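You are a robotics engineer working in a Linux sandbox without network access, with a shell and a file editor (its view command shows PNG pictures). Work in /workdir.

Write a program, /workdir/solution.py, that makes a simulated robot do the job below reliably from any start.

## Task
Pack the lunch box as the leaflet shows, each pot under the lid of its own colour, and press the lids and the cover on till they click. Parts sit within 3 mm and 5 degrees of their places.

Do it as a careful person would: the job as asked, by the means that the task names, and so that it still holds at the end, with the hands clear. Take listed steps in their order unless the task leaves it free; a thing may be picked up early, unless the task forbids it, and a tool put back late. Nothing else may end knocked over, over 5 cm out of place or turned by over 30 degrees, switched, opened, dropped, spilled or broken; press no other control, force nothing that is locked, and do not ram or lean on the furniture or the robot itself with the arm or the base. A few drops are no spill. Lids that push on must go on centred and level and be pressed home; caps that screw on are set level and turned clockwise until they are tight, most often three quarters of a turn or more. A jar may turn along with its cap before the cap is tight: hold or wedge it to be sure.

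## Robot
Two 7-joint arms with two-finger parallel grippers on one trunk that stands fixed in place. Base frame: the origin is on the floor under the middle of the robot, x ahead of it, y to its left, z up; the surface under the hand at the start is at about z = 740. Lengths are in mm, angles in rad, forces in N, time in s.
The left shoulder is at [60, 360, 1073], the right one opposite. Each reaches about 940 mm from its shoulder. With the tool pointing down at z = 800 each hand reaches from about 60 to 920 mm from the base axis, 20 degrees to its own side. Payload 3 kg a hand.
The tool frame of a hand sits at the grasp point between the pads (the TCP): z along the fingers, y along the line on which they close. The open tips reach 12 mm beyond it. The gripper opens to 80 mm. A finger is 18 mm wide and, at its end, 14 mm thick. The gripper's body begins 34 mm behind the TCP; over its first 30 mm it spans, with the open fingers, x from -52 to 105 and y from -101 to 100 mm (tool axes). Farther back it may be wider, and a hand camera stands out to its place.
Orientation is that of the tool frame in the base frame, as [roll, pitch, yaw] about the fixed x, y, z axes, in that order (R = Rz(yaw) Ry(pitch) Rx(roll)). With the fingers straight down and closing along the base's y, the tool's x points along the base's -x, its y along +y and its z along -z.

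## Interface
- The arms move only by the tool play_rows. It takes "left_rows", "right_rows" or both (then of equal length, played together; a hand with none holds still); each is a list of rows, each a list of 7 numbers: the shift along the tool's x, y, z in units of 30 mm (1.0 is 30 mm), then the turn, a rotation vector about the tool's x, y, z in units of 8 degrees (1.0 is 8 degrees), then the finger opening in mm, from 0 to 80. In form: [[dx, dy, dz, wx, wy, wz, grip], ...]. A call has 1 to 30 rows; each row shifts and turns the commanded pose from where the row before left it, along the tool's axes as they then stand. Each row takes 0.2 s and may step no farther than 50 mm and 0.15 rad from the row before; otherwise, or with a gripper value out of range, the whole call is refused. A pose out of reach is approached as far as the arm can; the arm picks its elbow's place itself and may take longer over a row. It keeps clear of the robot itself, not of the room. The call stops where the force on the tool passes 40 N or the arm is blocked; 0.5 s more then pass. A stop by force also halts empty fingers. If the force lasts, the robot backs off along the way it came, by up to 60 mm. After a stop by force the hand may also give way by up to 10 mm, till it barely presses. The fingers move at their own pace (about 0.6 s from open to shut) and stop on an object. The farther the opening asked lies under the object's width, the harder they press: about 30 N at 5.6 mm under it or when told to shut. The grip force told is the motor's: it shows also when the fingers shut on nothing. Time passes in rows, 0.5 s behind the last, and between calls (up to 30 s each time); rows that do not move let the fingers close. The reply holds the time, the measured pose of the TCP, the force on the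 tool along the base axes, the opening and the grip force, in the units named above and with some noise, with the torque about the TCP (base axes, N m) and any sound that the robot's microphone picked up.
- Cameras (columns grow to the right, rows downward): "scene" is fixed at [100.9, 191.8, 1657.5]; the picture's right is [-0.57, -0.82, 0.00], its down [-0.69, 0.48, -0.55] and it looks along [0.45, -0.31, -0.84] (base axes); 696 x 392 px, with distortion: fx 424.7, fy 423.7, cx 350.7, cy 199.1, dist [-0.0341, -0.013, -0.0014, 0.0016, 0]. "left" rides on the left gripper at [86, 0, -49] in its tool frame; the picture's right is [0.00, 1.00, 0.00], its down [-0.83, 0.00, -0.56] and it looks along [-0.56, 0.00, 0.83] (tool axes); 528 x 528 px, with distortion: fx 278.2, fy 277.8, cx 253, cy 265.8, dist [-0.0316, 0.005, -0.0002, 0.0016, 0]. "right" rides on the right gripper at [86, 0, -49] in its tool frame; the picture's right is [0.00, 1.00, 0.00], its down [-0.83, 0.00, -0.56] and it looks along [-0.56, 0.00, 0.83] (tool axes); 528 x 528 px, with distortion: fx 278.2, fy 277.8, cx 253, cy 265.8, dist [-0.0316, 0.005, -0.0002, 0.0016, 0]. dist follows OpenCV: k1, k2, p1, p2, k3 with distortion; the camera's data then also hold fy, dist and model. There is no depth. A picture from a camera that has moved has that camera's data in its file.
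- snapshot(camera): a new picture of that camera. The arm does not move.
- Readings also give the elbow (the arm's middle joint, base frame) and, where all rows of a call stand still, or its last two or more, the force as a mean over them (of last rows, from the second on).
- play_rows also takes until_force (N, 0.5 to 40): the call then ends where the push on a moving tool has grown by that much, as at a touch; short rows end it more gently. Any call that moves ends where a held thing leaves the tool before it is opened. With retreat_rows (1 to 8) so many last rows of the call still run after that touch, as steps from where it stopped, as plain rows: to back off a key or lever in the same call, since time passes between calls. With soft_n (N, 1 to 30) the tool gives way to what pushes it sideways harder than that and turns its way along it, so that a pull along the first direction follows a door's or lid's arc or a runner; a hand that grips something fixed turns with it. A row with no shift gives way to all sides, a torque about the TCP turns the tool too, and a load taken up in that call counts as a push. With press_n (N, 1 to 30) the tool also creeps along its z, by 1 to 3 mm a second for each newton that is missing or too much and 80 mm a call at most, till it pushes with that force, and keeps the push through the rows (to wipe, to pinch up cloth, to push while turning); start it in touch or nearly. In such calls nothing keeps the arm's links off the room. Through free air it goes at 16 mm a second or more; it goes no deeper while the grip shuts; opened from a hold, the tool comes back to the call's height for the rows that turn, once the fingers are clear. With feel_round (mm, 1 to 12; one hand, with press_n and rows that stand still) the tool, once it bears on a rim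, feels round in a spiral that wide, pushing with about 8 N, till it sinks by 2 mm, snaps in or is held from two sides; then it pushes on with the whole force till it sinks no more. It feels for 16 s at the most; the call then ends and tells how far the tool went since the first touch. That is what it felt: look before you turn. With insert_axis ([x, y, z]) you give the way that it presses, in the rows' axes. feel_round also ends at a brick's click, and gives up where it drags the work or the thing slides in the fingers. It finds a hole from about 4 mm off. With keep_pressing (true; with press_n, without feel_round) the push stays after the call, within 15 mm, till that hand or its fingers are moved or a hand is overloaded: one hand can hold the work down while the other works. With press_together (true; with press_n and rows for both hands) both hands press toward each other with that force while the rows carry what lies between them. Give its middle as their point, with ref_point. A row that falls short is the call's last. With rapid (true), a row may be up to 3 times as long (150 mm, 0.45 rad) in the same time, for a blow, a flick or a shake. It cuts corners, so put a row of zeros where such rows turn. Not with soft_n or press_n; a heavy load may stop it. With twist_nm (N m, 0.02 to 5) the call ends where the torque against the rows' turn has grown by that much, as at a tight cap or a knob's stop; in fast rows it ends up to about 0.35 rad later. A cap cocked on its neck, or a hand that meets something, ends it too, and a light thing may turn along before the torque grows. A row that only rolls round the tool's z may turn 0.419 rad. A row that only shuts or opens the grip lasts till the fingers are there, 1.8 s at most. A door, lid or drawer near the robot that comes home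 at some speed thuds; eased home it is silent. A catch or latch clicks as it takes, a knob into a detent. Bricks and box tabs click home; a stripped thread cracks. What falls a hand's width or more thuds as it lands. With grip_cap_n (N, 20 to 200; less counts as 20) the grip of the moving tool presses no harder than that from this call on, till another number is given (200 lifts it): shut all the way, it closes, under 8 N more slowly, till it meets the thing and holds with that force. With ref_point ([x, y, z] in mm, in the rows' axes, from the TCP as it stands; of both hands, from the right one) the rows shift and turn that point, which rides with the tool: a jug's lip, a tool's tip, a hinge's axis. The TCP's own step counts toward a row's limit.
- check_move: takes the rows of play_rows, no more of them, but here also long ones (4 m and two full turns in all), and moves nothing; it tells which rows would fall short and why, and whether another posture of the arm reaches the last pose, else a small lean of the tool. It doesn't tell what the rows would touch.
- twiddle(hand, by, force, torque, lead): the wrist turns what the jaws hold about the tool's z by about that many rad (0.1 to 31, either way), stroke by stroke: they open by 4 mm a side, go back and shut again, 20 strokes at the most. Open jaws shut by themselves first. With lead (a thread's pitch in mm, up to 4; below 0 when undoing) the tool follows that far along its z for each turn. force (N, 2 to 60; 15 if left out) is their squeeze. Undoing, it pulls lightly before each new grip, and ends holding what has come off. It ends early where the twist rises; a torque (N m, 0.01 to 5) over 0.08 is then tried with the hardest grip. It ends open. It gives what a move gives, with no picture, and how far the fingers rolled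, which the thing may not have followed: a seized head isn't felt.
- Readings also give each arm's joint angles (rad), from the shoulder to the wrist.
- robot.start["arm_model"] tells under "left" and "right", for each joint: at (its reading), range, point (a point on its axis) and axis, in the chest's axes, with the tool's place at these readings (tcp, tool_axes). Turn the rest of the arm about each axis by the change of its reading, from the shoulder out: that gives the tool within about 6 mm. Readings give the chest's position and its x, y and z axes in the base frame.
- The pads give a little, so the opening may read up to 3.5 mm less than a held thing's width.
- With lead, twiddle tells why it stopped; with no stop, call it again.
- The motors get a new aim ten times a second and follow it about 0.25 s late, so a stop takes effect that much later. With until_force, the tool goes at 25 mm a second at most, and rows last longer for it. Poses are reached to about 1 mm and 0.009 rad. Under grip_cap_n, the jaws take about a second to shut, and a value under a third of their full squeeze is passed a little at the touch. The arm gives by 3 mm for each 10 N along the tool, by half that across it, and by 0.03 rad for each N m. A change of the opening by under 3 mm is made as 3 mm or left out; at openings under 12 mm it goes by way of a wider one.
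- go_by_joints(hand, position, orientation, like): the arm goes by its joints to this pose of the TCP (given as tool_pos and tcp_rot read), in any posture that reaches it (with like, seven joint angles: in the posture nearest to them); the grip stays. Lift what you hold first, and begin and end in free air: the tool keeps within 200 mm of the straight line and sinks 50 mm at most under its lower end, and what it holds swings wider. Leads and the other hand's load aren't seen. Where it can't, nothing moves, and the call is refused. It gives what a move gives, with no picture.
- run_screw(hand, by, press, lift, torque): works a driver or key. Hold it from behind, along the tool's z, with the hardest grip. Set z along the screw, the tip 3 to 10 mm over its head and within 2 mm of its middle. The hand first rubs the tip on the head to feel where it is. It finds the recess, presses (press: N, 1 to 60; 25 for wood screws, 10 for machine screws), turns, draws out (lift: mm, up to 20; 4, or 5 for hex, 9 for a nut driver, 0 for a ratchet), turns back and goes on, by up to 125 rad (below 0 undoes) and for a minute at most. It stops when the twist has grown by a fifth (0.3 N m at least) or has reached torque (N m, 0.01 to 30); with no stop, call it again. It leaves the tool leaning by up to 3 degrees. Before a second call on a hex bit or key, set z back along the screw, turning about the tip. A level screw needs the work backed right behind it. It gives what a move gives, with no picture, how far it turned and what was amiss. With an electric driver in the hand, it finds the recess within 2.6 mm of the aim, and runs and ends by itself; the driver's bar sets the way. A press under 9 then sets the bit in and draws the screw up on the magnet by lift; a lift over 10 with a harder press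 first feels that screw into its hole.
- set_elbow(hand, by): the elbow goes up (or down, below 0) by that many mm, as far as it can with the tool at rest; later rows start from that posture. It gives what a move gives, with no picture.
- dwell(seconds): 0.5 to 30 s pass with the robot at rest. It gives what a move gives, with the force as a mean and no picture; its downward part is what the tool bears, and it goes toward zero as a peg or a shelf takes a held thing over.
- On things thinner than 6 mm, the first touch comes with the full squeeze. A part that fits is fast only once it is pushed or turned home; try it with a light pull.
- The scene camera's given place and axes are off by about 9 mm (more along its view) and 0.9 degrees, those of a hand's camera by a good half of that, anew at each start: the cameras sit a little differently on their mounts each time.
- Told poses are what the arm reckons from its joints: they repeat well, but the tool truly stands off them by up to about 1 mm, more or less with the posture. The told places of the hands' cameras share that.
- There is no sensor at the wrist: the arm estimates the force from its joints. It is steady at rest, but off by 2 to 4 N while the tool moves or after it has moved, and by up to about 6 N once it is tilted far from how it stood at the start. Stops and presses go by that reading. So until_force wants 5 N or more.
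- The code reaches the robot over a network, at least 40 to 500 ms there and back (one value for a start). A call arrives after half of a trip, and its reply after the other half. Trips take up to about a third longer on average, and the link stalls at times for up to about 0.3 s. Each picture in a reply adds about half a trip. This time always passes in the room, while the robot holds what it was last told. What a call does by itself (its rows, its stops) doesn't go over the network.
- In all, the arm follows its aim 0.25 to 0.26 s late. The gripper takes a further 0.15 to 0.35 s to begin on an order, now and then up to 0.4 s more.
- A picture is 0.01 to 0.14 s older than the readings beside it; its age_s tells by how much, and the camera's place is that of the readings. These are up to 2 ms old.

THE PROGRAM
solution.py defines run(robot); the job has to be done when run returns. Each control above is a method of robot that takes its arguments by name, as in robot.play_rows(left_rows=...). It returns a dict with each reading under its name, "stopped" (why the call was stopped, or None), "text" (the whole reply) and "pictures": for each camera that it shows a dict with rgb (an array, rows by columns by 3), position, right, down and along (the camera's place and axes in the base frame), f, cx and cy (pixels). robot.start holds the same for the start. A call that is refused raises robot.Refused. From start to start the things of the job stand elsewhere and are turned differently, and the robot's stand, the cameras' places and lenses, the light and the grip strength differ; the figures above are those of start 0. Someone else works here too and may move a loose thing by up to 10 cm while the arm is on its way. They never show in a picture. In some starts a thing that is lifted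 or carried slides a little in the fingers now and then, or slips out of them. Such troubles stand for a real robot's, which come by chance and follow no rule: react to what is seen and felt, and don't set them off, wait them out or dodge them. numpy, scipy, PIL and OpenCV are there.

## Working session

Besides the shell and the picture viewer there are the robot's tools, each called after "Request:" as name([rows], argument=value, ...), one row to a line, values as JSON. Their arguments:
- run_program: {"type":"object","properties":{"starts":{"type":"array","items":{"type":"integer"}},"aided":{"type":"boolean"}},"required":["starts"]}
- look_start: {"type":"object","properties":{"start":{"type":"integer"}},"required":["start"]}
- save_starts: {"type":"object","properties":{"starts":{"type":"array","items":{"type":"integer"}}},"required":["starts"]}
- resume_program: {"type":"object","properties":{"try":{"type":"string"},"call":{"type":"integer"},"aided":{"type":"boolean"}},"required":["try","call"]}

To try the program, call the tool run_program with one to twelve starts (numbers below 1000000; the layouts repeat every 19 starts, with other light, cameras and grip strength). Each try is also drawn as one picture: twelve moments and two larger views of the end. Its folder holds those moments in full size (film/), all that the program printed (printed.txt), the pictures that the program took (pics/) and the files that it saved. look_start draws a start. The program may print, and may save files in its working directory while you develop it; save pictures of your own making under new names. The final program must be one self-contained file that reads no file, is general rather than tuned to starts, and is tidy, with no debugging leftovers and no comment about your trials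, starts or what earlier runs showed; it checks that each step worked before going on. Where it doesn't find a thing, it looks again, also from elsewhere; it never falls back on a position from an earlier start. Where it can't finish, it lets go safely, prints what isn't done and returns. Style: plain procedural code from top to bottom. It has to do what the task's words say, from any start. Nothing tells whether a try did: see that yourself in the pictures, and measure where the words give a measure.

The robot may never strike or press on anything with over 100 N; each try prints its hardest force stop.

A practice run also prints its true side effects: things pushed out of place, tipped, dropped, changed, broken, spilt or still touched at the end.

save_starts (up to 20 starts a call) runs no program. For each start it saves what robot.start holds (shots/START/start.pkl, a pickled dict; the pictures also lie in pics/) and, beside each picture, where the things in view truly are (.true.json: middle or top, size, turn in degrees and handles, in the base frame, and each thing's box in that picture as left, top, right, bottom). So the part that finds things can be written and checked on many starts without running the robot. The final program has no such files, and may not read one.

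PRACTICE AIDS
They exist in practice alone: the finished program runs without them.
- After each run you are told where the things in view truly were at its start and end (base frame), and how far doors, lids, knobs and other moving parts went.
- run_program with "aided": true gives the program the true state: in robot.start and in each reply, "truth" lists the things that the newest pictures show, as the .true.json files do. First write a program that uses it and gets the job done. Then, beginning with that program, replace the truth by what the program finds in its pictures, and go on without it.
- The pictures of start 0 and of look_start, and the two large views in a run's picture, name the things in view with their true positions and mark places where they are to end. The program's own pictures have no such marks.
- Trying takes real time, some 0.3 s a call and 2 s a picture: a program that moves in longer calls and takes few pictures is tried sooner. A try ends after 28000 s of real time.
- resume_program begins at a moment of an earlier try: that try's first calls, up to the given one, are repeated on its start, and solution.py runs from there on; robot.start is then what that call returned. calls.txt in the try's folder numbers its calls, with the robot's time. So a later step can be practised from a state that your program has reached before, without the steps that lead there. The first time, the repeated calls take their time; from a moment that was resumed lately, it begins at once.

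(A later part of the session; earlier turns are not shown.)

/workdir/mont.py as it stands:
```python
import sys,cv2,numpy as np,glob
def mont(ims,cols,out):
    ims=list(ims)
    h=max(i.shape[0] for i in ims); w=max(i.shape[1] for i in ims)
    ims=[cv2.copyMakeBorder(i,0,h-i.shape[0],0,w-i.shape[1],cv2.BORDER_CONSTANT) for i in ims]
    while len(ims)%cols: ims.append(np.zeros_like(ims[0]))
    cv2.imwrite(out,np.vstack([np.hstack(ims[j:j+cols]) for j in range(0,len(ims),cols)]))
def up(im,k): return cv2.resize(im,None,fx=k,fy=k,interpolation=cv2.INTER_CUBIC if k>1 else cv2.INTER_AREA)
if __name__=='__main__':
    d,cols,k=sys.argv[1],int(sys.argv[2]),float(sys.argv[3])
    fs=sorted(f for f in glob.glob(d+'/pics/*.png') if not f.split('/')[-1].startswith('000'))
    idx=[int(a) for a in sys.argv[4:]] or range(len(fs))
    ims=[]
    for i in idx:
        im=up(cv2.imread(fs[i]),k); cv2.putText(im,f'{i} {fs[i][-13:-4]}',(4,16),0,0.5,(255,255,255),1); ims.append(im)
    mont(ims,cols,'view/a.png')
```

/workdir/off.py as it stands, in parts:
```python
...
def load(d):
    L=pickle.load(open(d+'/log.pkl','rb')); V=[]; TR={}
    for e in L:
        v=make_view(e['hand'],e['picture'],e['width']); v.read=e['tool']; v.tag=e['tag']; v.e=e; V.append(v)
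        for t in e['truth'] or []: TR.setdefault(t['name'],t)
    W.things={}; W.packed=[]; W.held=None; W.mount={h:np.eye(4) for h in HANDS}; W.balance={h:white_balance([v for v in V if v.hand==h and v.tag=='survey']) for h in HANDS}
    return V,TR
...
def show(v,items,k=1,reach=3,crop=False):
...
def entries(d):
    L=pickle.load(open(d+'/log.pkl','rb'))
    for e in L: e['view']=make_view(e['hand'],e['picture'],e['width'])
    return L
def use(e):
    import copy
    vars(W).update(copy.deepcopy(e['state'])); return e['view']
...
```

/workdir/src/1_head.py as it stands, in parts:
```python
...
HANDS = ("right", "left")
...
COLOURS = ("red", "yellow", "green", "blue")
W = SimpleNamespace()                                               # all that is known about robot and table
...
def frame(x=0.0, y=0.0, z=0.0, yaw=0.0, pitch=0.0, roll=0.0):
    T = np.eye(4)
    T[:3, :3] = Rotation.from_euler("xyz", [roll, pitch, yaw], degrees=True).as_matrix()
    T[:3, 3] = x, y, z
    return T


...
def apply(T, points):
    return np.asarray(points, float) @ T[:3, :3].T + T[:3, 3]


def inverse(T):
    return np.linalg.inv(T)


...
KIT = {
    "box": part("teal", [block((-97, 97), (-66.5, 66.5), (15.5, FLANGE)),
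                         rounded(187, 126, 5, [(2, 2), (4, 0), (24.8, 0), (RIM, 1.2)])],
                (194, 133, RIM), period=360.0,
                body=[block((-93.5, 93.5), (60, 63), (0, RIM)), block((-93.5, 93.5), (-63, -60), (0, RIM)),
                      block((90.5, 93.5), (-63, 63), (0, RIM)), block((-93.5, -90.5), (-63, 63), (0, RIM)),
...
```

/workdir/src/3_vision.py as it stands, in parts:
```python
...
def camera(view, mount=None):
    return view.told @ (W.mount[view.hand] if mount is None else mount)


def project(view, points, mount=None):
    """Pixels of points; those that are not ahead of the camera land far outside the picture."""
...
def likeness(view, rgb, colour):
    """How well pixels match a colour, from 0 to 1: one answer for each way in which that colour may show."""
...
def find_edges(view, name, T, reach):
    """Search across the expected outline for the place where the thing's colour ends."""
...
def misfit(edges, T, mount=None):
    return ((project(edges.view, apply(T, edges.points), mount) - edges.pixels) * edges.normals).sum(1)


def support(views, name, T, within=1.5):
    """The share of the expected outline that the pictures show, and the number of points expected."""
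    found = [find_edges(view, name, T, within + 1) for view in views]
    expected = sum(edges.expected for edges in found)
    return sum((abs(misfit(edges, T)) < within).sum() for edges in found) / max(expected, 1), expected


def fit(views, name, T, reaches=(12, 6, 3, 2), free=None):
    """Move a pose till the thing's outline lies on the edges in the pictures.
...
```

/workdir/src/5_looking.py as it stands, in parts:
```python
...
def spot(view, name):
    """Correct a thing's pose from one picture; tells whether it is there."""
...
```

```bash
cd /workdir && g(){ grep -E "^  \[($2)\]" runs/020_start$1/dev.txt | tr -s ' ' | cut -c1-260; echo; }; g 20 '35[0-3]'; g 29 '40[89]|410'; g 33 '51[0-2]'; g 37 '409|41[01]'; grep -h 'stops so far' runs/020_start{20,24,26,28,29,31,32,33,37}/dev.txt | head; cat ik.py | head -60
```

```text
 [350] take_turn>park>move r n=27 pos [ 376.4 -599.3 1019. ] F [ 1.3 0.1 -1.3] w 79.8 0.1
 [351] approach>travel>move l n=2 pos [ 379. 559.7 1020.2] F [ 0.5 -0.7 -0.4] w 0.0 14.9
 [352] approach>travel>move l n=24 pos [ 888.1 137.4 1020.9] F [ 0.2 -2.3 -1. ] w 0.0 14.7
 [353] approach>rise>move l n=8 pos [ 888.1 138. 1071.3] F [0.2 0. 0.4] w 0.0 14.9

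 [408] take_turn>park>move r n=24 pos [ 379.4 -599. 1023.6] F [1.5 0. 2.9] w 79.9 0.0
 [409] approach>travel>move l n=2 pos [ 378.6 560.8 1017.7] F [-0.4 -0.8 1.5] w 67.8 0.1
 [410] approach>travel>move l n=24 pos [ 854.1 79.2 1019. ] F [-1.6 -1. -0.9] w 67.8 0.0

 [510] approach>travel>move l n=2 pos [ 377.1 559.5 1019.4] F [1.8 0. 1.6] w 67.5 0.1
 [511] approach>travel>move l n=25 pos [ 836.5 27.6 1017.4] F [ 0.2 -0.5 0.7] w 67.5 0.0
 [512] approach>travel>move l n=9 pos [835.2 27.9 792.5] F [0.2 1.9 1.5] w 67.5 0.1

 [409] approach>travel>move l n=30 pos [ 895.2 138.2 1018. ] F [ 0.8 -1.8 -2.3] w 67.5 0.1
 [410] approach>travel>move l n=1 pos [ 895.6 137.4 1018.2] F [ 0.7 -1.8 -0.7] w 67.5 0.0
 [411] approach>travel>move l n=9 pos [895. 137. 792.7] F [ 1. 0. -1.] w 67.5 0.0

from off import *
A=pickle.load(open('runs/019_start3/arm.pkl','rb'))
for m in A.values():
    if isinstance(m,dict) and 'at' in m: m['joints']=[dict(at=a,range=r,point=p,axis=np.array(x)/np.linalg.norm(x)) for a,r,p,x in zip(m['at'],m['range'],m['point'],m['axis'])]
CH=np.array([0,0,1072.9])
def fk(hand,q):
    m=A[hand]; T=np.eye(4); pts=[]
    for j,a in zip(m['joints'],q):
        R=np.eye(4); R[:3,:3]=Rotation.from_rotvec(np.array(j['axis'])*(a-j['at'])).as_matrix(); p=np.array(j['point']); R[:3,3]=p-R[:3,:3]@p
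        pts.append(apply(T,p)+CH); T=T@R
    E=np.eye(4); E[:3,:3]=np.array(m['tool_axes']).T; E[:3,3]=m['tcp']
    return shifted(T@E,*CH),pts
def ik(hand,T,q0,w=0.02):
    lo,hi=np.array([j['range'] for j in A[hand]['joints']]).T
    def f(q):
        E=inverse(T)@fk(hand,q)[0]
        return np.r_[E[:3,3],200*Rotation.from_matrix(E[:3,:3]).as_rotvec(),w*(q-q0),2*q[2]]
    r=least_squares(f,q0); return r.x,np.linalg.norm(r.fun[:6])
if __name__=='__main__':
    print(A['right']['range'][4:])
    for lean in (30,45,-30):
      for yaw in ((180,165,150,135) if lean>0 else (0,-15,-30,-45)):
        q=np.array([j['at'] for j in A['left']['joints']]); P=hand_pose(651,211,1020,0)
        G=hand_pose(890,185,757,yaw,lean)
        seq=[hand_pose(651+239*t,211-26*t,1020-263*t,(yaw-360 if yaw>90 else yaw)*t,lean*t) for t in np.linspace(0,1,10)]
        for T in seq: q,e=ik('left',T,q)
        print(lean,yaw,q.round(2),round(e,1),'stretch %.0f turn %.0f'%(stretch('left',G),wrist_turn('left',G)))
```

```bash
cd /workdir && python3 - <<'EOF'
from off import *
L=entries('runs/020_start22')
for t in L[31]['truth']:
    if 'divider' in t['name'] or 'rack' in t['name']: print(t)
print([t['name'] for e in L[:9] for t in e['truth'] if t['name'] not in KIT][:40])
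A=pickle.load(open('runs/019_start3/arm.pkl','rb'))
for h in HANDS: print(np.array(A[h]['range']), np.array(A[h]['point']), np.array(A[h]['axis']))
EOF
cat exp.sh exp_head.py
```

```text
{'name': 'white divider', 'centre': [582.0, -149.0, 760.0], 'size': [127.0, 4.0, 32.0], 'yaw': 164.0, 'tilt': 0, 'foot_top_z': [744.0, 776.0]}
{'name': 'orange divider', 'centre': [533.0, -293.0, 742.0], 'size': [119.0, 4.0, 32.0], 'yaw': -91.0, 'tilt': 90, 'foot_top_z': [740.0, 744.0]}
['lunch box', 'picnic spoon', 'lunch box cover', 'napkin', 'grinding cone', 'lunch box', 'picnic spoon', 'lunch box cover', 'mill shaft', 'pillar', 'lunch box', 'picnic spoon', 'lunch box cover', 'napkin', 'mill hopper', 'lunch box', 'picnic spoon', 'lunch box cover', 'napkin', 'leaflet', 'lunch box', 'picnic spoon', 'lunch box cover', 'napkin', 'thumb nut', 'lunch box', 'picnic spoon', 'lunch box cover', 'slotted block', 'thumb nut', 'lunch box', 'picnic spoon', 'lunch box cover', 'thumb nut', 'bearing bush', 'thumb nut', 'mill case', 'lunch box', 'picnic spoon', 'lunch box cover']
[[-2.86  2.86]
 [-1.73  1.73]
 [-2.86  2.86]
 [ 0.1   3.04]
 [-2.86  2.86]
 [-0.58  3.12]
 [-3.65  2.08]] [[  60.  -360.     0. ]
 [  60.  -360.     0. ]
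 [  50.6 -360.9  315.9]
 [ 132.  -347.8  318.3]
 [ 498.9 -288.8  191. ]
 [ 498.9 -288.8  191. ]
 [ 585.8 -274.9   84. ]] [[ 0.    0.    1.  ]
 [-0.1   1.    0.  ]
 [-0.03 -0.    1.  ]
 [-0.16  0.99 -0.  ]
 [ 0.85  0.14 -0.52]
 [-0.16  0.99 -0.  ]
 [ 0.   -0.   -1.  ]]
[[-2.86  2.86]
 [-1.73  1.73]
 [-2.86  2.86]
 [ 0.1   3.04]
 [-2.86  2.86]
 [-0.58  3.12]
 [-3.65  2.08]] [[ 60.  360.    0. ]
 [ 60.  360.    0. ]
 [ 52.3 360.3 315.9]
 [134.6 356.  317.9]
 [500.7 336.7 177.1]
 [500.7 336.7 177.1]
 [588.4 332.1  69.9]] [[ 0.    0.   -1.  ]
 [ 0.04  1.    0.  ]
 [ 0.02 -0.   -1.  ]
 [ 0.05  1.    0.  ]
 [-0.84  0.04  0.55]
 [ 0.05  1.   -0.  ]
 [ 0.    0.    1.  ]]
#!/bin/sh
cd /workdir; cat dev_tail.py exp_head.py $1 > /tmp/tail.py; ./mk.sh /tmp/tail.py
import glob
def resume(robot, d, n):
    W.robot = Spy(robot); W.robot.n = n
    try:
        S, W.clutter = pickle.load(open(f'/workdir/runs/{d}/states.pkl', 'rb')); vars(W).update(S[n])
    except FileNotFoundError:
        vars(W).update([e for e in pickle.load(open(f'/workdir/runs/{d}/log.pkl', 'rb')) if e["n"] <= n + 6][-1]['state'])
        W.clutter = pickle.load(open(glob.glob(f'/workdir/runs/{d}/state_*.pkl')[0], 'rb'))[1]
    W.reply = robot.start
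def run(robot):
    try: experiment(robot)
    finally:
        pickle.dump(LOG, open('log.pkl', 'wb')); pickle.dump((STATES, W.clutter), open('states.pkl', 'wb'))
def err6(goal, T):
    E = inverse(goal) @ T
    return np.r_[E[:3, 3], np.degrees(Rotation.from_matrix(E[:3, :3]).as_rotvec())]
```

```bash
cd /workdir && cat > t20.py <<'EOF'
from off import *
import collections
res=collections.defaultdict(list)
for k in (20,24,26,28,29,31,32,33,37):
    L=entries(f'runs/020_start{k}'); seen=set()
    for i,e in enumerate(L):
        v=use(e)
        if not W.held or not e['tag'].endswith('insert'): continue
        n=W.held.name; T0=v.tool@W.held.pose
        def full(free,prior):
            T=T0
            for reach in (8,4,2,2):
                ed=find_edges(v,n,T,reach); A=v.tool@frame(z=6)
                mv=lambda x:A@frame(**dict(zip(free,x)))@inverse(A)@T
                x=least_squares(lambda x:np.concatenate([misfit(ed,mv(x))+x[-1],prior*x[:-1],4*x[-1:]]),np.zeros(len(free)+1),loss='cauchy',f_scale=reach/4).x
                T=mv(x)
            return T
        T=full(('x','y','z','pitch')+(('yaw',) if KIT[n].period else ()),0.1)
        E=inverse(T0)@T; 
        res[n.split()[-1]+('W' if n[0]=='w' else '')].append(np.r_[E[:3,3],np.degrees(Rotation.from_matrix(E[:3,:3]).as_rotvec()),support([v],n,T)[0]])
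        if n.endswith('lid') and n not in seen:
            seen.add(n)
            for c in COLOURS:
                p=c+' pot'; q=apply(inverse(v.tool),W.things[p][:3,3])
                if c+' lid' not in W.packed and 30<q[0]<75 and abs(q[1])<45 and c!=n.split()[0]:
                    P=fit([v],p,W.things[p],(8,4,2,2)); t=[t for t in e['truth'] if t['name']==p][0]
                    print(k,i,v.hand[0],p,q[:2].round(),'change(tool)',(apply(inverse(v.tool),P[:3,3])-q)[:2],'err',P[:2,3]-t['centre'][:2],'held err',T0[:2,3]-[t for t in e['truth'] if t['name']==n][0]['centre'][:2],'%.2f/%d'%support([v],p,P))
for n,r in res.items():
    r=np.array(r); print(n,len(r),'\n med',np.median(r,0),'\n std',r.std(0),'\n max',abs(r).max(0))
EOF
python3 t20.py; python3 - <<'EOF'
import json,glob
for f in glob.glob('/workdir/shots/[012]/pics/*scene.true.json')+glob.glob('/workdir/shots/[012]/*scene.true.json'):
    d=json.load(open(f)); d=d if isinstance(d,list) else d.get('things',d)
    print([t for t in d if 'slotted' in t['name'] or 'divider' in t['name']])
EOF
```

```text
24 43 l green pot [65. 20.] change(tool) [-0.92  0.88] err [0.45 0.19] held err [ 1.01 -0.15] 0.52/119
24 48 l green pot [63. 19.] change(tool) [-0.17  0.23] err [ 0.89 -0.03] held err [ 0.15 -0.52] 0.38/113
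29 40 r green pot [65. 21.] change(tool) [0.06 0.37] err [1.11 0.33] held err [1.77 0.  ] 0.28/190
29 50 r green pot [63. 19.] change(tool) [-0.03  0.77] err [1.37 0.75] held err [ 1.94 -0.01] 0.40/173
32 54 r green pot [64. 20.] change(tool) [-0.32 -1.31] err [ 2.41 -0.33] held err [ 1.44 -1.21] 0.56/148
33 105 r green pot [64. 21.] change(tool) [-0.42  0.68] err [0.9  0.79] held err [0.59 1.  ] 0.36/129
dividerW 9 
 med [-0.56 -0.26  1.26  0.   -0.52  0.11  1.  ] 
 std [0.37 0.33 1.56 0.   0.4  0.2  0.16] 
 max [1.32 1.05 3.92 0.01 1.21 0.38 1.  ]
divider 13 
 med [ 0.9  -0.6   0.48 -0.    0.35 -0.07  0.93] 
 std [1.12 0.66 6.66 0.01 1.07 0.23 0.06] 
 max [ 3.02  1.96 13.98  0.01  2.19  0.44  1.  ]
pot 36 
 med [ 2.64 -0.48 -1.88  0.    1.75 -0.    0.29] 
 std [3.3  0.78 2.88 0.01 1.86 0.01 0.32] 
 max [11.78  2.48  9.2   0.02  8.41  0.01  0.88]
lid 52 
 med [-0.28  0.01  0.35 -0.   -0.2  -0.    0.9 ] 
 std [0.63 0.38 0.55 0.   0.86 0.   0.2 ] 
 max [3.18 1.25 2.84 0.01 3.8  0.01 1.  ]
pack 9 
 med [ 0.2  -0.1  -0.44 -0.    0.4  -0.1   0.39] 
 std [0.26 0.39 0.63 0.   0.15 0.2  0.28] 
 max [0.44 0.74 1.51 0.   0.62 0.43 0.84]
spoon 10 
 med [ 0.05 -0.27  0.2  -0.   -0.02  0.06  0.93] 
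 std [1.83 0.75 2.83 0.02 0.59 0.43 0.26] 
 max [5.89 1.47 8.88 0.06 1.57 1.31 1.  ]
cover 9 
 med [ 1.68 -0.4  -0.79 -0.   -0.82 -0.1   1.  ] 
 std [1.5  0.58 0.82 0.01 1.77 0.14 0.07] 
 max [5.09 0.98 1.66 0.02 4.66 0.38 1.  ]
[{'name': 'white divider', 'centre': [556.0, -273.0, 760.0], 'size': [127.0, 4.0, 32.0], 'yaw': -89.0, 'tilt': 0, 'foot_top_z': [744.0, 776.0], 'box': [420, 206, 449, 211]}, {'name': 'orange divider', 'centre': [598.0, -273.0, 760.0], 'size': [119.0, 4.0, 32.0], 'yaw': -89.0, 'tilt': 0, 'foot_top_z': [744.0, 776.0], 'box': [423, 190, 443, 195]}, {'name': 'slotted block', 'centre': [577.0, -273.0, 746.0], 'size': [144.0, 68.0, 13.0], 'yaw': -89.0, 'tilt': 0, 'foot_top_z': [740.0, 753.0], 'box': [416, 187, 453, 216]}]
[{'name': 'white divider', 'centre': [535.0, -443.0, 760.0], 'size': [127.0, 4.0, 32.0], 'yaw': -88.0, 'tilt': 0, 'foot_top_z': [744.0, 776.0], 'box': [435, 140, 471, 169]}, {'name': 'orange divider', 'centre': [577.0, -441.0, 760.0], 'size': [119.0, 4.0, 32.0], 'yaw': -88.0, 'tilt': 0, 'foot_top_z': [744.0, 776.0], 'box': [425, 138, 457, 159]}]
[{'name': 'white divider', 'centre': [477.0, -349.0, 760.0], 'size': [127.0, 4.0, 32.0], 'yaw': -101.0, 'tilt': 0, 'foot_top_z': [744.0, 776.0], 'box': [356, 244, 377, 287]}, {'name': 'orange divider', 'centre': [518.0, -357.0, 760.0], 'size': [119.0, 4.0, 32.0], 'yaw': -101.0, 'tilt': 0, 'foot_top_z': [744.0, 776.0], 'box': [371, 241, 393, 282]}, {'name': 'slotted block', 'centre': [497.0, -353.0, 746.0], 'size': [144.0, 68.0, 13.0], 'yaw': -101.0, 'tilt': 0, 'foot_top_z': [740.0, 753.0], 'box': [350, 243, 399, 294]}]
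```

```bash
cd /workdir && cat > t21.py <<'EOF'
from off import *
ims=[]
L=entries('runs/020_start29')
for i,e in enumerate(L):
    v=use(e)
    if W.held and e['tag'].endswith('insert') and W.held.name in ('red pot','green pot','blue pot','orange divider','ice pack','spoon','cover'):
        n=W.held.name; ims.append(show(v,[(n,v.tool@W.held.pose)],2,crop=True))
for i in (40,50):
    v=use(L[i]); ims.append(show(v,[('green pot',W.things['green pot'])],2,crop=True))
mont(ims,5,'view/a.png')
EOF
python3 t21.py
```

```text
(no output)
```

View /workdir/view/a.png

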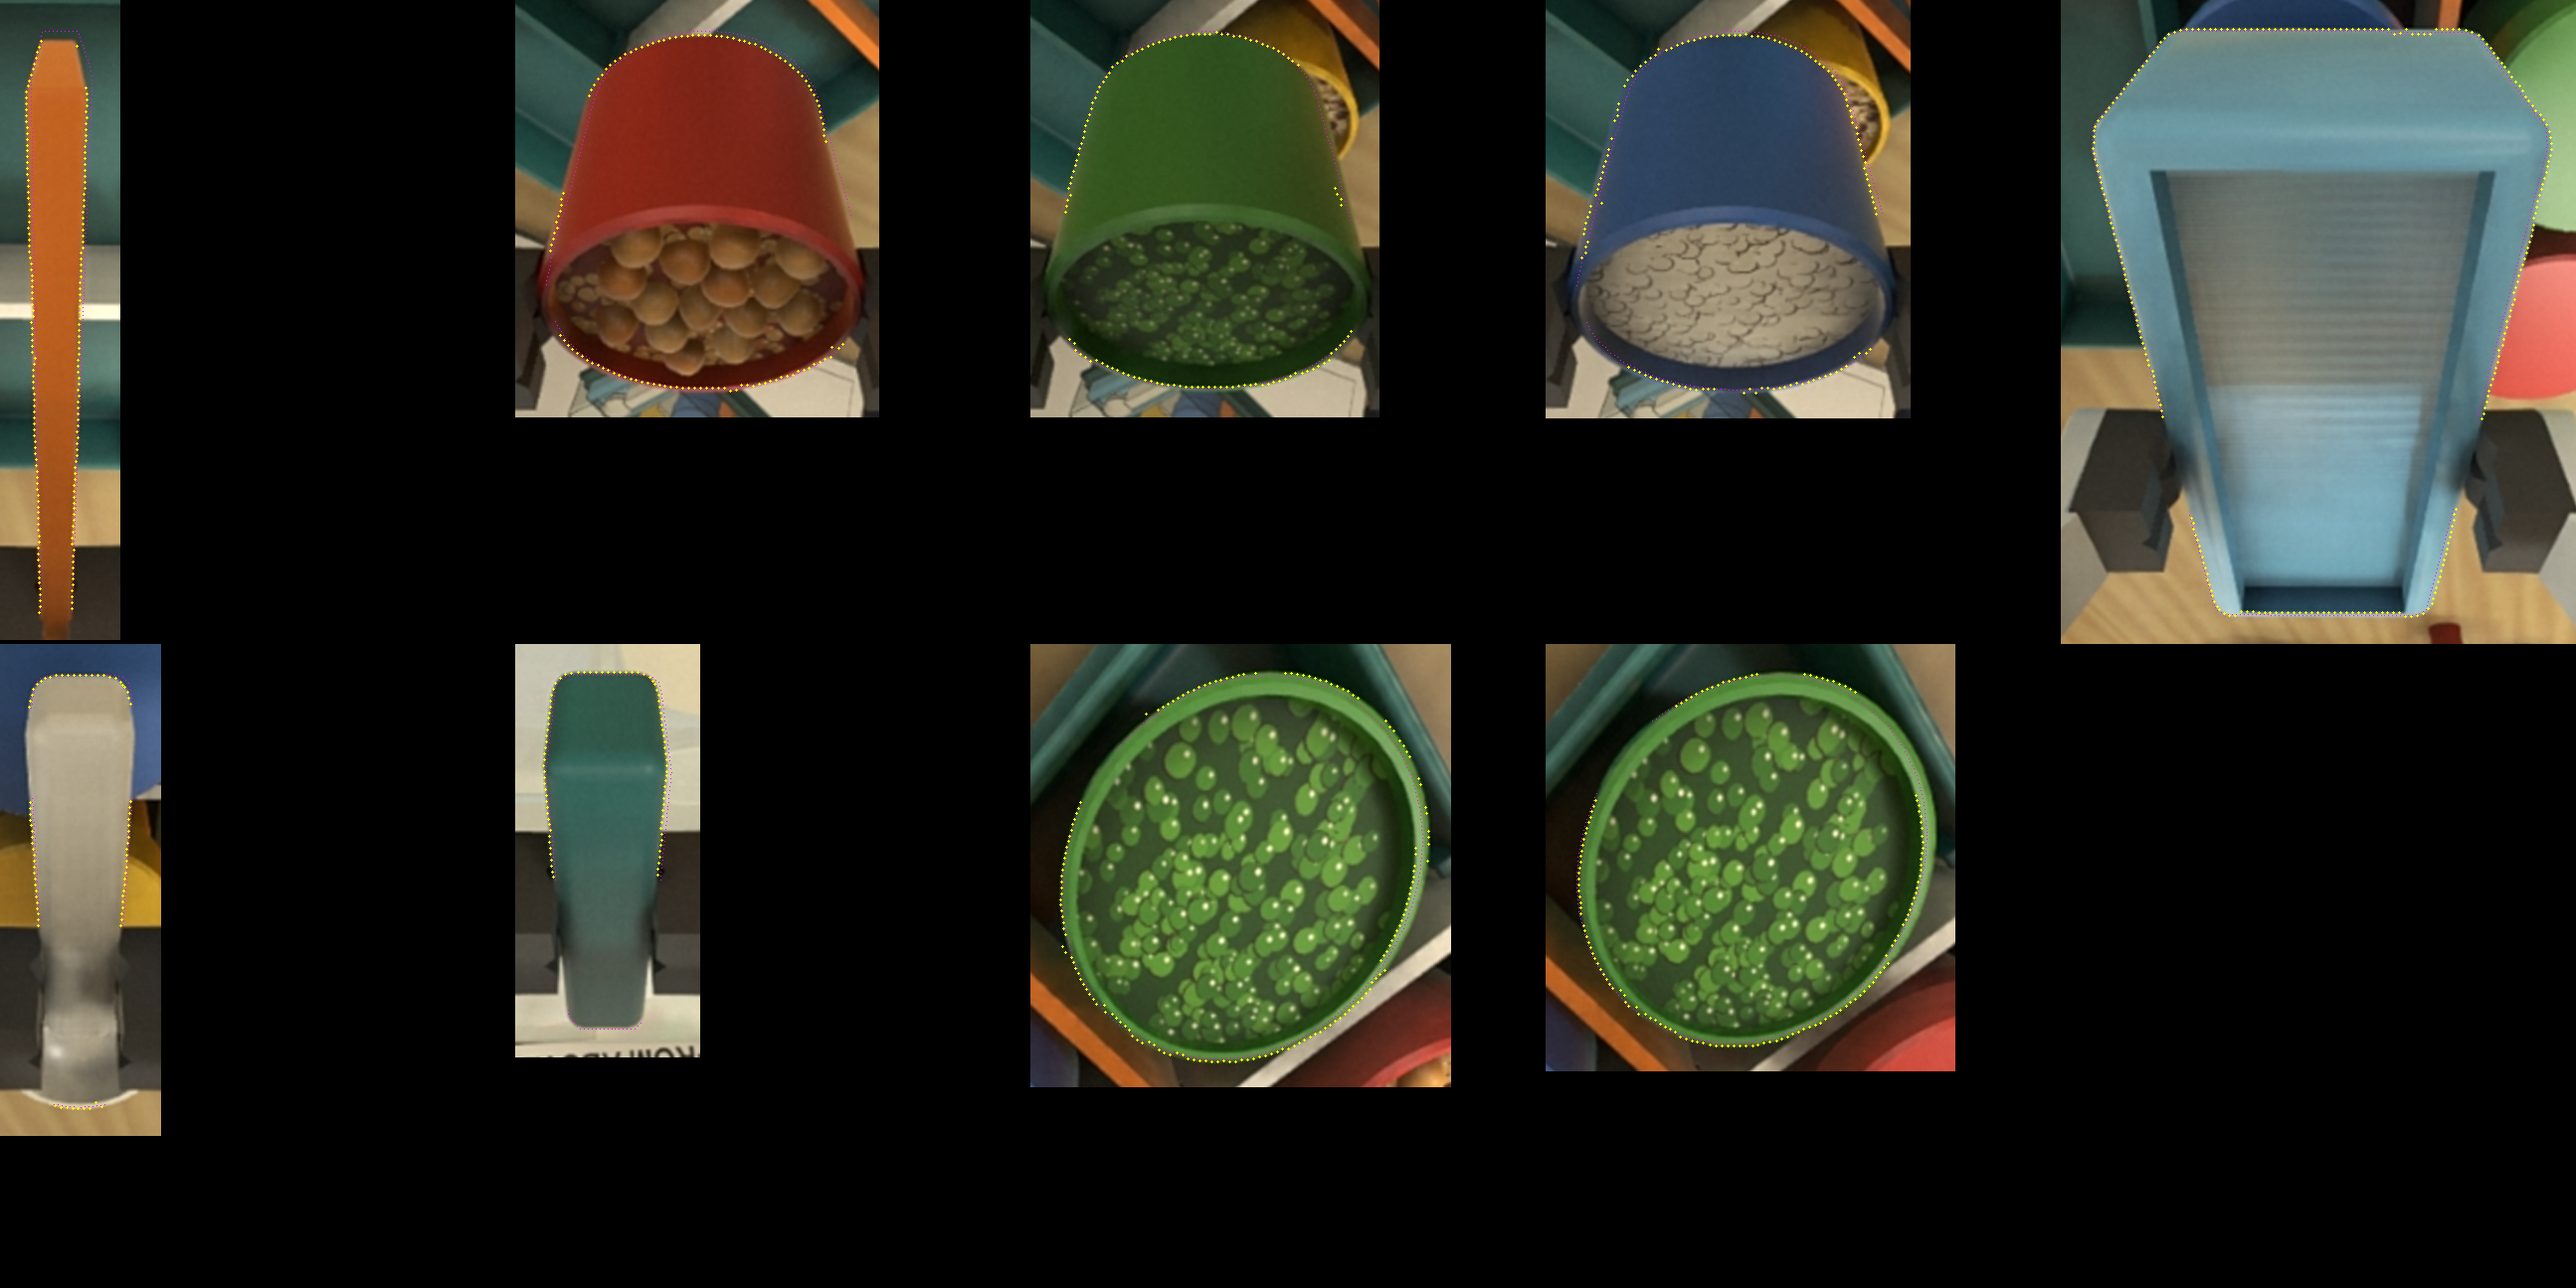

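```bash
cd /workdir && cat > t22.py <<'EOF'
from off import *
import collections
D=collections.defaultdict(list)
for k in (20,24,26,28,29,31,32,33,37):
    L=entries(f'runs/020_start{k}')
    for i,e in enumerate(L):
        v=use(e)
        if W.held and e['tag'].endswith('insert'):
            n=W.held.name; T=v.tool@W.held.pose; kind='held'
        elif e['tag'].endswith('approach>approach') and i+1<len(L) and L[i+1]['state']['held']:
            n=L[i+1]['state']['held'].name; T=W.things[n]; kind='table'
        else: continue
        T=fit([v],n,T,(8,5,4,4)); ed=find_edges(v,n,T,4); m=misfit(ed,T)
        d=apply(inverse(camera(v))@T,ed.points)[:,2]
        # outward sign
        c=project(v,apply(T,np.concatenate([s.points for s in KIT[n].outline]).mean(0))); sg=np.sign(((ed.pixels-c)*ed.normals).sum(1))
        out=-m*sg*d/278
        for z,x,o in zip(ed.points[:,2],ed.points[:,0],out): D[(n.split()[-1],kind,int(round(z/ (6 if n.endswith('pot') else 4))), int(abs(x)>0.47*KIT[n].size[0]) if KIT[n].period else 0)].append(o)
for k in sorted(D):
    if len(D[k])>60: print(k,len(D[k]),'%.2f +- %.2f'%(np.median(D[k]),np.std(D[k])))
EOF
python3 t22.py
```

```text
('cover', 'held', 10, 0) 180 -0.14 +- 0.17
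('cover', 'held', 12, 0) 61 -0.10 +- 0.05
('cover', 'held', 13, 0) 63 -0.10 +- 0.06
('cover', 'held', 14, 0) 400 -0.13 +- 0.11
('cover', 'table', 10, 0) 120 -0.20 +- 0.15
('cover', 'table', 14, 0) 772 -0.19 +- 0.09
('divider', 'held', 0, 0) 765 -0.09 +- 0.47
('divider', 'held', 0, 1) 178 0.04 +- 0.20
('divider', 'held', 6, 1) 62 0.03 +- 0.13
('divider', 'held', 7, 1) 73 0.02 +- 0.16
('divider', 'held', 8, 0) 1876 0.01 +- 0.18
('divider', 'held', 8, 1) 250 0.01 +- 0.15
('divider', 'table', 2, 0) 817 0.07 +- 0.31
('divider', 'table', 2, 1) 104 0.07 +- 0.33
('divider', 'table', 8, 0) 1743 0.05 +- 0.21
('divider', 'table', 8, 1) 187 0.07 +- 0.21
('lid', 'held', 0, 0) 2309 0.12 +- 0.30
('lid', 'held', 2, 0) 79 0.39 +- 0.47
('lid', 'held', 3, 0) 2205 0.20 +- 0.34
('lid', 'table', 0, 0) 2446 0.05 +- 0.23
('lid', 'table', 1, 0) 196 -0.09 +- 0.30
('lid', 'table', 2, 0) 214 0.03 +- 0.24
('lid', 'table', 3, 0) 3038 0.05 +- 0.18
('pack', 'held', 1, 1) 470 0.37 +- 0.21
('pack', 'held', 8, 0) 1317 0.38 +- 0.29
('pack', 'table', 1, 1) 363 0.15 +- 0.12
('pack', 'table', 8, 0) 1342 0.13 +- 0.15
('pack', 'table', 8, 1) 281 0.38 +- 0.50
('pot', 'held', 0, 0) 1665 -0.15 +- 0.41
('pot', 'held', 1, 0) 230 0.53 +- 0.34
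('pot', 'held', 2, 0) 236 0.43 +- 0.38
('pot', 'held', 3, 0) 274 0.36 +- 0.41
('pot', 'held', 4, 0) 310 0.25 +- 0.38
('pot', 'held', 5, 0) 149 0.13 +- 0.32
('pot', 'held', 7, 0) 1745 -0.11 +- 0.27
('pot', 'table', 0, 0) 1444 -0.11 +- 0.35
('pot', 'table', 1, 0) 160 0.27 +- 0.57
('pot', 'table', 2, 0) 181 0.12 +- 0.43
('pot', 'table', 3, 0) 189 0.08 +- 0.44
('pot', 'table', 4, 0) 206 0.02 +- 0.38
('pot', 'table', 5, 0) 228 -0.05 +- 0.36
('pot', 'table', 6, 0) 250 -0.05 +- 0.26
('pot', 'table', 7, 0) 2270 -0.07 +- 0.40
('spoon', 'held', 0, 1) 87 -0.00 +- 0.26
('spoon', 'held', 2, 0) 183 0.19 +- 0.07
('spoon', 'held', 2, 1) 84 0.17 +- 0.10
('spoon', 'held', 3, 0) 255 0.01 +- 0.12
('spoon', 'table', 0, 1) 67 -0.12 +- 0.27
('spoon', 'table', 2, 0) 441 0.10 +- 0.09
('spoon', 'table', 2, 1) 145 0.04 +- 0.08
('spoon', 'table', 3, 0) 708 0.03 +- 0.07
```

```bash
cd /workdir && cat > t23.py <<'EOF'
from off import *
ims=[]
for k in (20,26,31,37):
    L=entries(f'runs/020_start{k}'); v=use(L[-1]); T=W.things['cover']
    c=project(v,T[:3,3]).astype(int); sl=np.s_[max(0,c[1]-110):c[1]+110,max(0,c[0]-130):c[0]+130]
    ims.append(up(v.rgb[sl][:,:,::-1].copy(),2))
    m=likeness(v,v.rgb,'teal')[0]
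    b=v.rgb.astype(np.float32)*W.balance[v.hand]/255; s=cv2.cvtColor(b,cv2.COLOR_RGB2HSV)[...,1]
    ims.append(up(np.dstack([m[sl]*255,m[sl]*(s[sl]>.25)*255,m[sl]*(s[sl]>.4)*255]).astype(np.uint8),2))
    print(k,support([v],'cover',fit([v],'cover',T)),support([v],'box',W.things['box']))
mont(ims,4,'view/a.png')
EOF
python3 t23.py
```

```text
20 (np.float64(1.0), 52) (np.float64(0.0), 0)
26 (np.float64(1.0), 53) (np.float64(0.0), 0)
31 (np.float64(1.0), 53) (np.float64(0.0), 48)
37 (np.float64(1.0), 53) (np.float64(0.0), 27)
```

View /workdir/view/a.png

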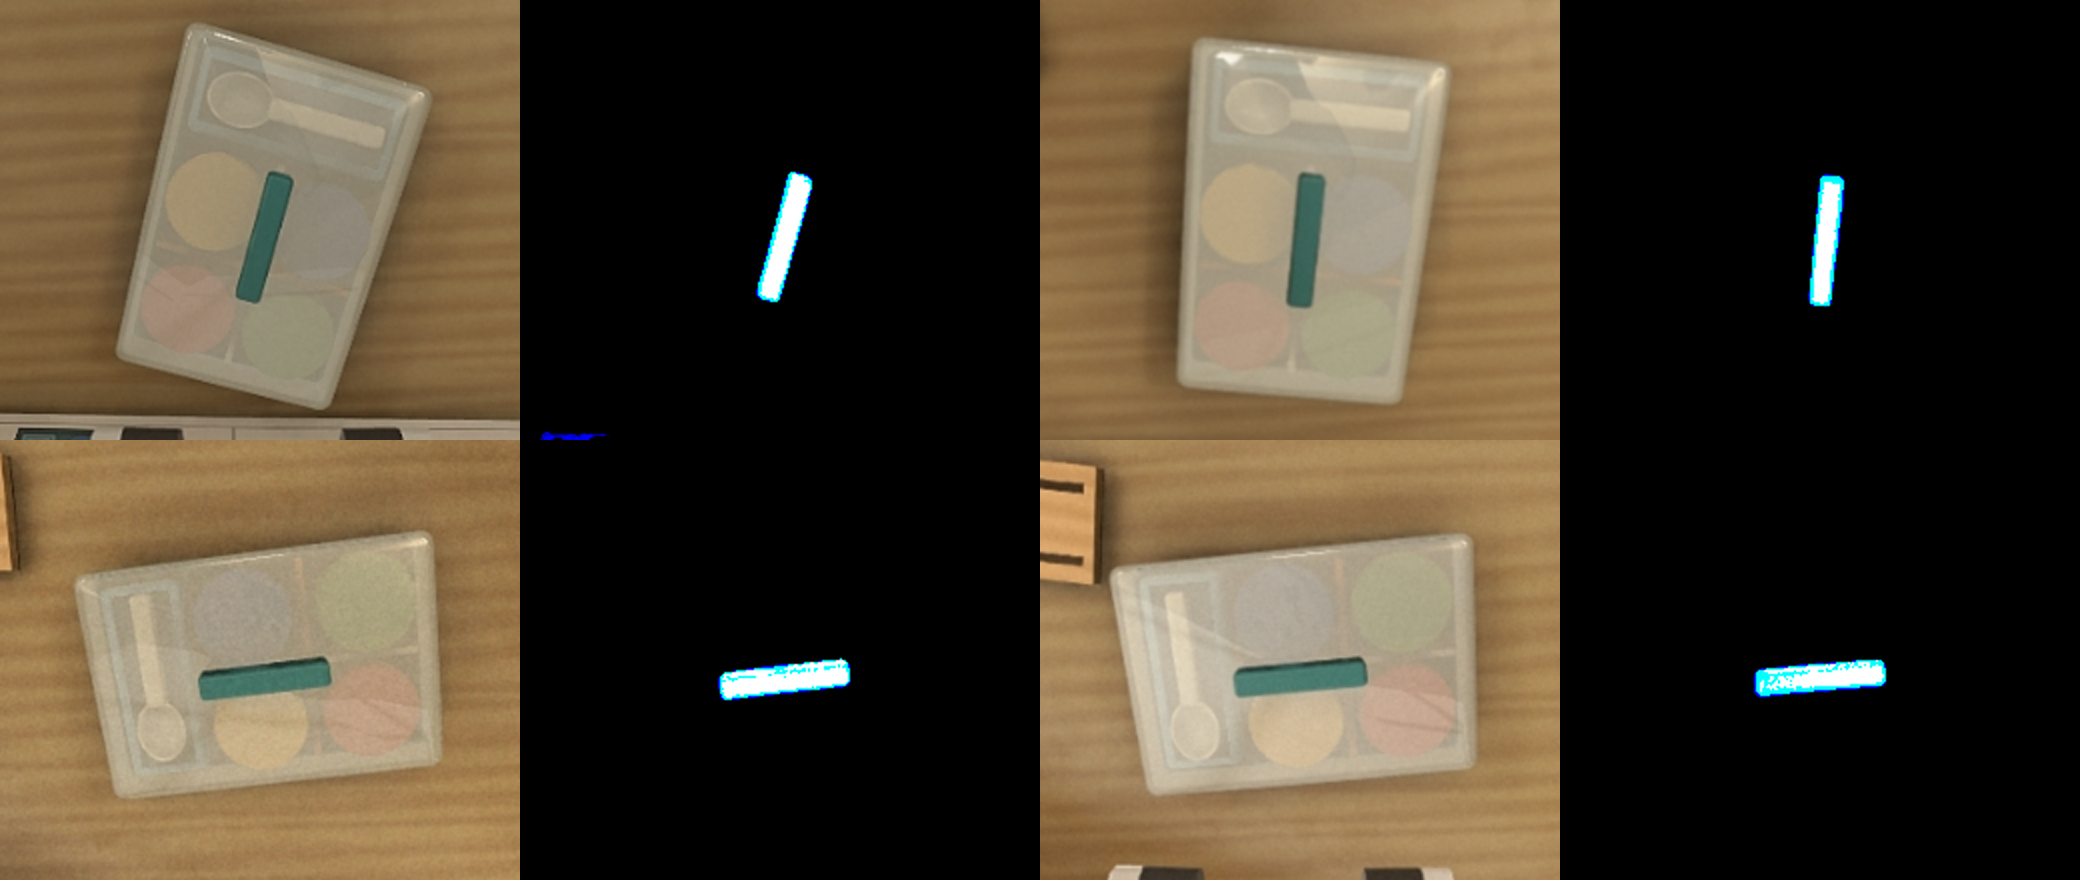

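```bash
cd /workdir && cat runs/020_start*/dev.txt | grep PLACED | sed 's/\[.*\]//' | awk '{split($NF,a,"/"); if (a[1]<0.6||a[2]<40) print}' | sort | uniq -c | tr -s ' ' | tr '\n' ';'; echo; cat runs/020_start*/dev.txt | grep -c PLACED;  cat runs/020_start*/dev.txt | grep PLACED | tr -d '[]' | awk '{e=sqrt($(NF-1)^2+$(NF-2)^2); if (e>1.6) print}' | tr -s ' ' | tr '\n' ';'; cat runs/020_start*/dev.txt | grep 'pressed to' | awk '{print $4,$5}' | sort | uniq -c
```

```text
 1 PLACED green lid 0.51/116; 1 PLACED green pot 0.54/112; 1 PLACED orange divider 0.28/127; 1 PLACED orange divider 0.30/127; 1 PLACED orange divider 0.45/128; 1 PLACED yellow lid 0.32/68; 1 PLACED yellow lid 0.38/71; 1 PLACED yellow lid 0.38/97;
188
PLACED red lid 1.66 0.62 0.90/59;PLACED red lid -1.35 -1.38 0.97/89;PLACED green lid 1.36 -0.9 0.86/65;PLACED yellow lid -0.89 -1.45 0.38/71;PLACED green lid 1.17 -1.2 0.90/107;PLACED blue lid -0.97 -1.58 0.96/114;PLACED green lid 1.38 -0.96 0.91/68;PLACED blue lid 1.51 1.13 0.91/80;PLACED spoon -0.35 -2.27 0.83/108;PLACED yellow lid -0.33 1.95 0.38/97;PLACED blue lid -1.78 -1.13 0.89/99;PLACED ice pack -2.55 -0.01 0.88/98;PLACED ice pack -2.47 0.07 0.87/104;PLACED spoon 0.31 -2.25 0.82/102;PLACED yellow lid 0.89 2. 0.89/70;PLACED spoon 2.02 -0.88 0.82/79;PLACED red lid -1.48 -1.05 0.95/108;PLACED yellow lid -1.44 -0.74 0.86/78;PLACED spoon 0.95 -1.56 0.76/97;PLACED yellow lid -1.62 -0.54 0.84/76;PLACED green pot 1.39 -0.91 0.91/55;PLACED blue lid 1.38 -1.69 0.96/70;PLACED spoon 2.35 0.34 0.87/79;PLACED blue lid 1.7 -0.1 0.93/104;PLACED blue lid -1.49 -0.68 0.91/99;PLACED red pot 1.53 0.76 0.81/57;PLACED blue lid -0.15 -1.84 0.94/105;PLACED ice pack -1.76 0.65 0.97/91;PLACED ice pack -1.68 0.71 0.98/91;PLACED yellow lid -1.42 -0.82 0.92/108;PLACED blue lid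 -0.91 -1.48 0.91/69;     45 26 True
```

```bash
cd /workdir && cat > t24.py <<'EOF'
from off import *
ims=[]
for k in (20,24,26,28,29,31,32,33,37):
    L=entries(f'runs/020_start{k}')
    for i,e in enumerate(L):
        v=use(e)
        if e['tag'].endswith('look_at_box') and W.packed:
            spot(v,'box'); n=W.packed[-1]; T=fit([v],n,W.things[n],(8,4,2,2)); s=support([v],n,T)
            if s[0]<0.5: print(k,i,n,s); ims.append(show(v,[(n,T)],2.5,crop=True))
L=entries('runs/020_start26'); 
for i,e in enumerate(L):
    v=use(e)
    if e['tag'].endswith('approach>approach') and W.packed==['white divider']: ims.append(show(v,[('orange divider',fit([v],'orange divider',W.things['orange divider']))],2.5,crop=True))
mont(ims,4,'view/a.png')
EOF
python3 t24.py
```

```text
28 26 orange divider (np.float64(0.2992125984251969), 127)
28 48 yellow lid (np.float64(0.38144329896907214), 97)
32 26 orange divider (np.float64(0.4453125), 128)
33 86 orange divider (np.float64(0.2755905511811024), 127)
```

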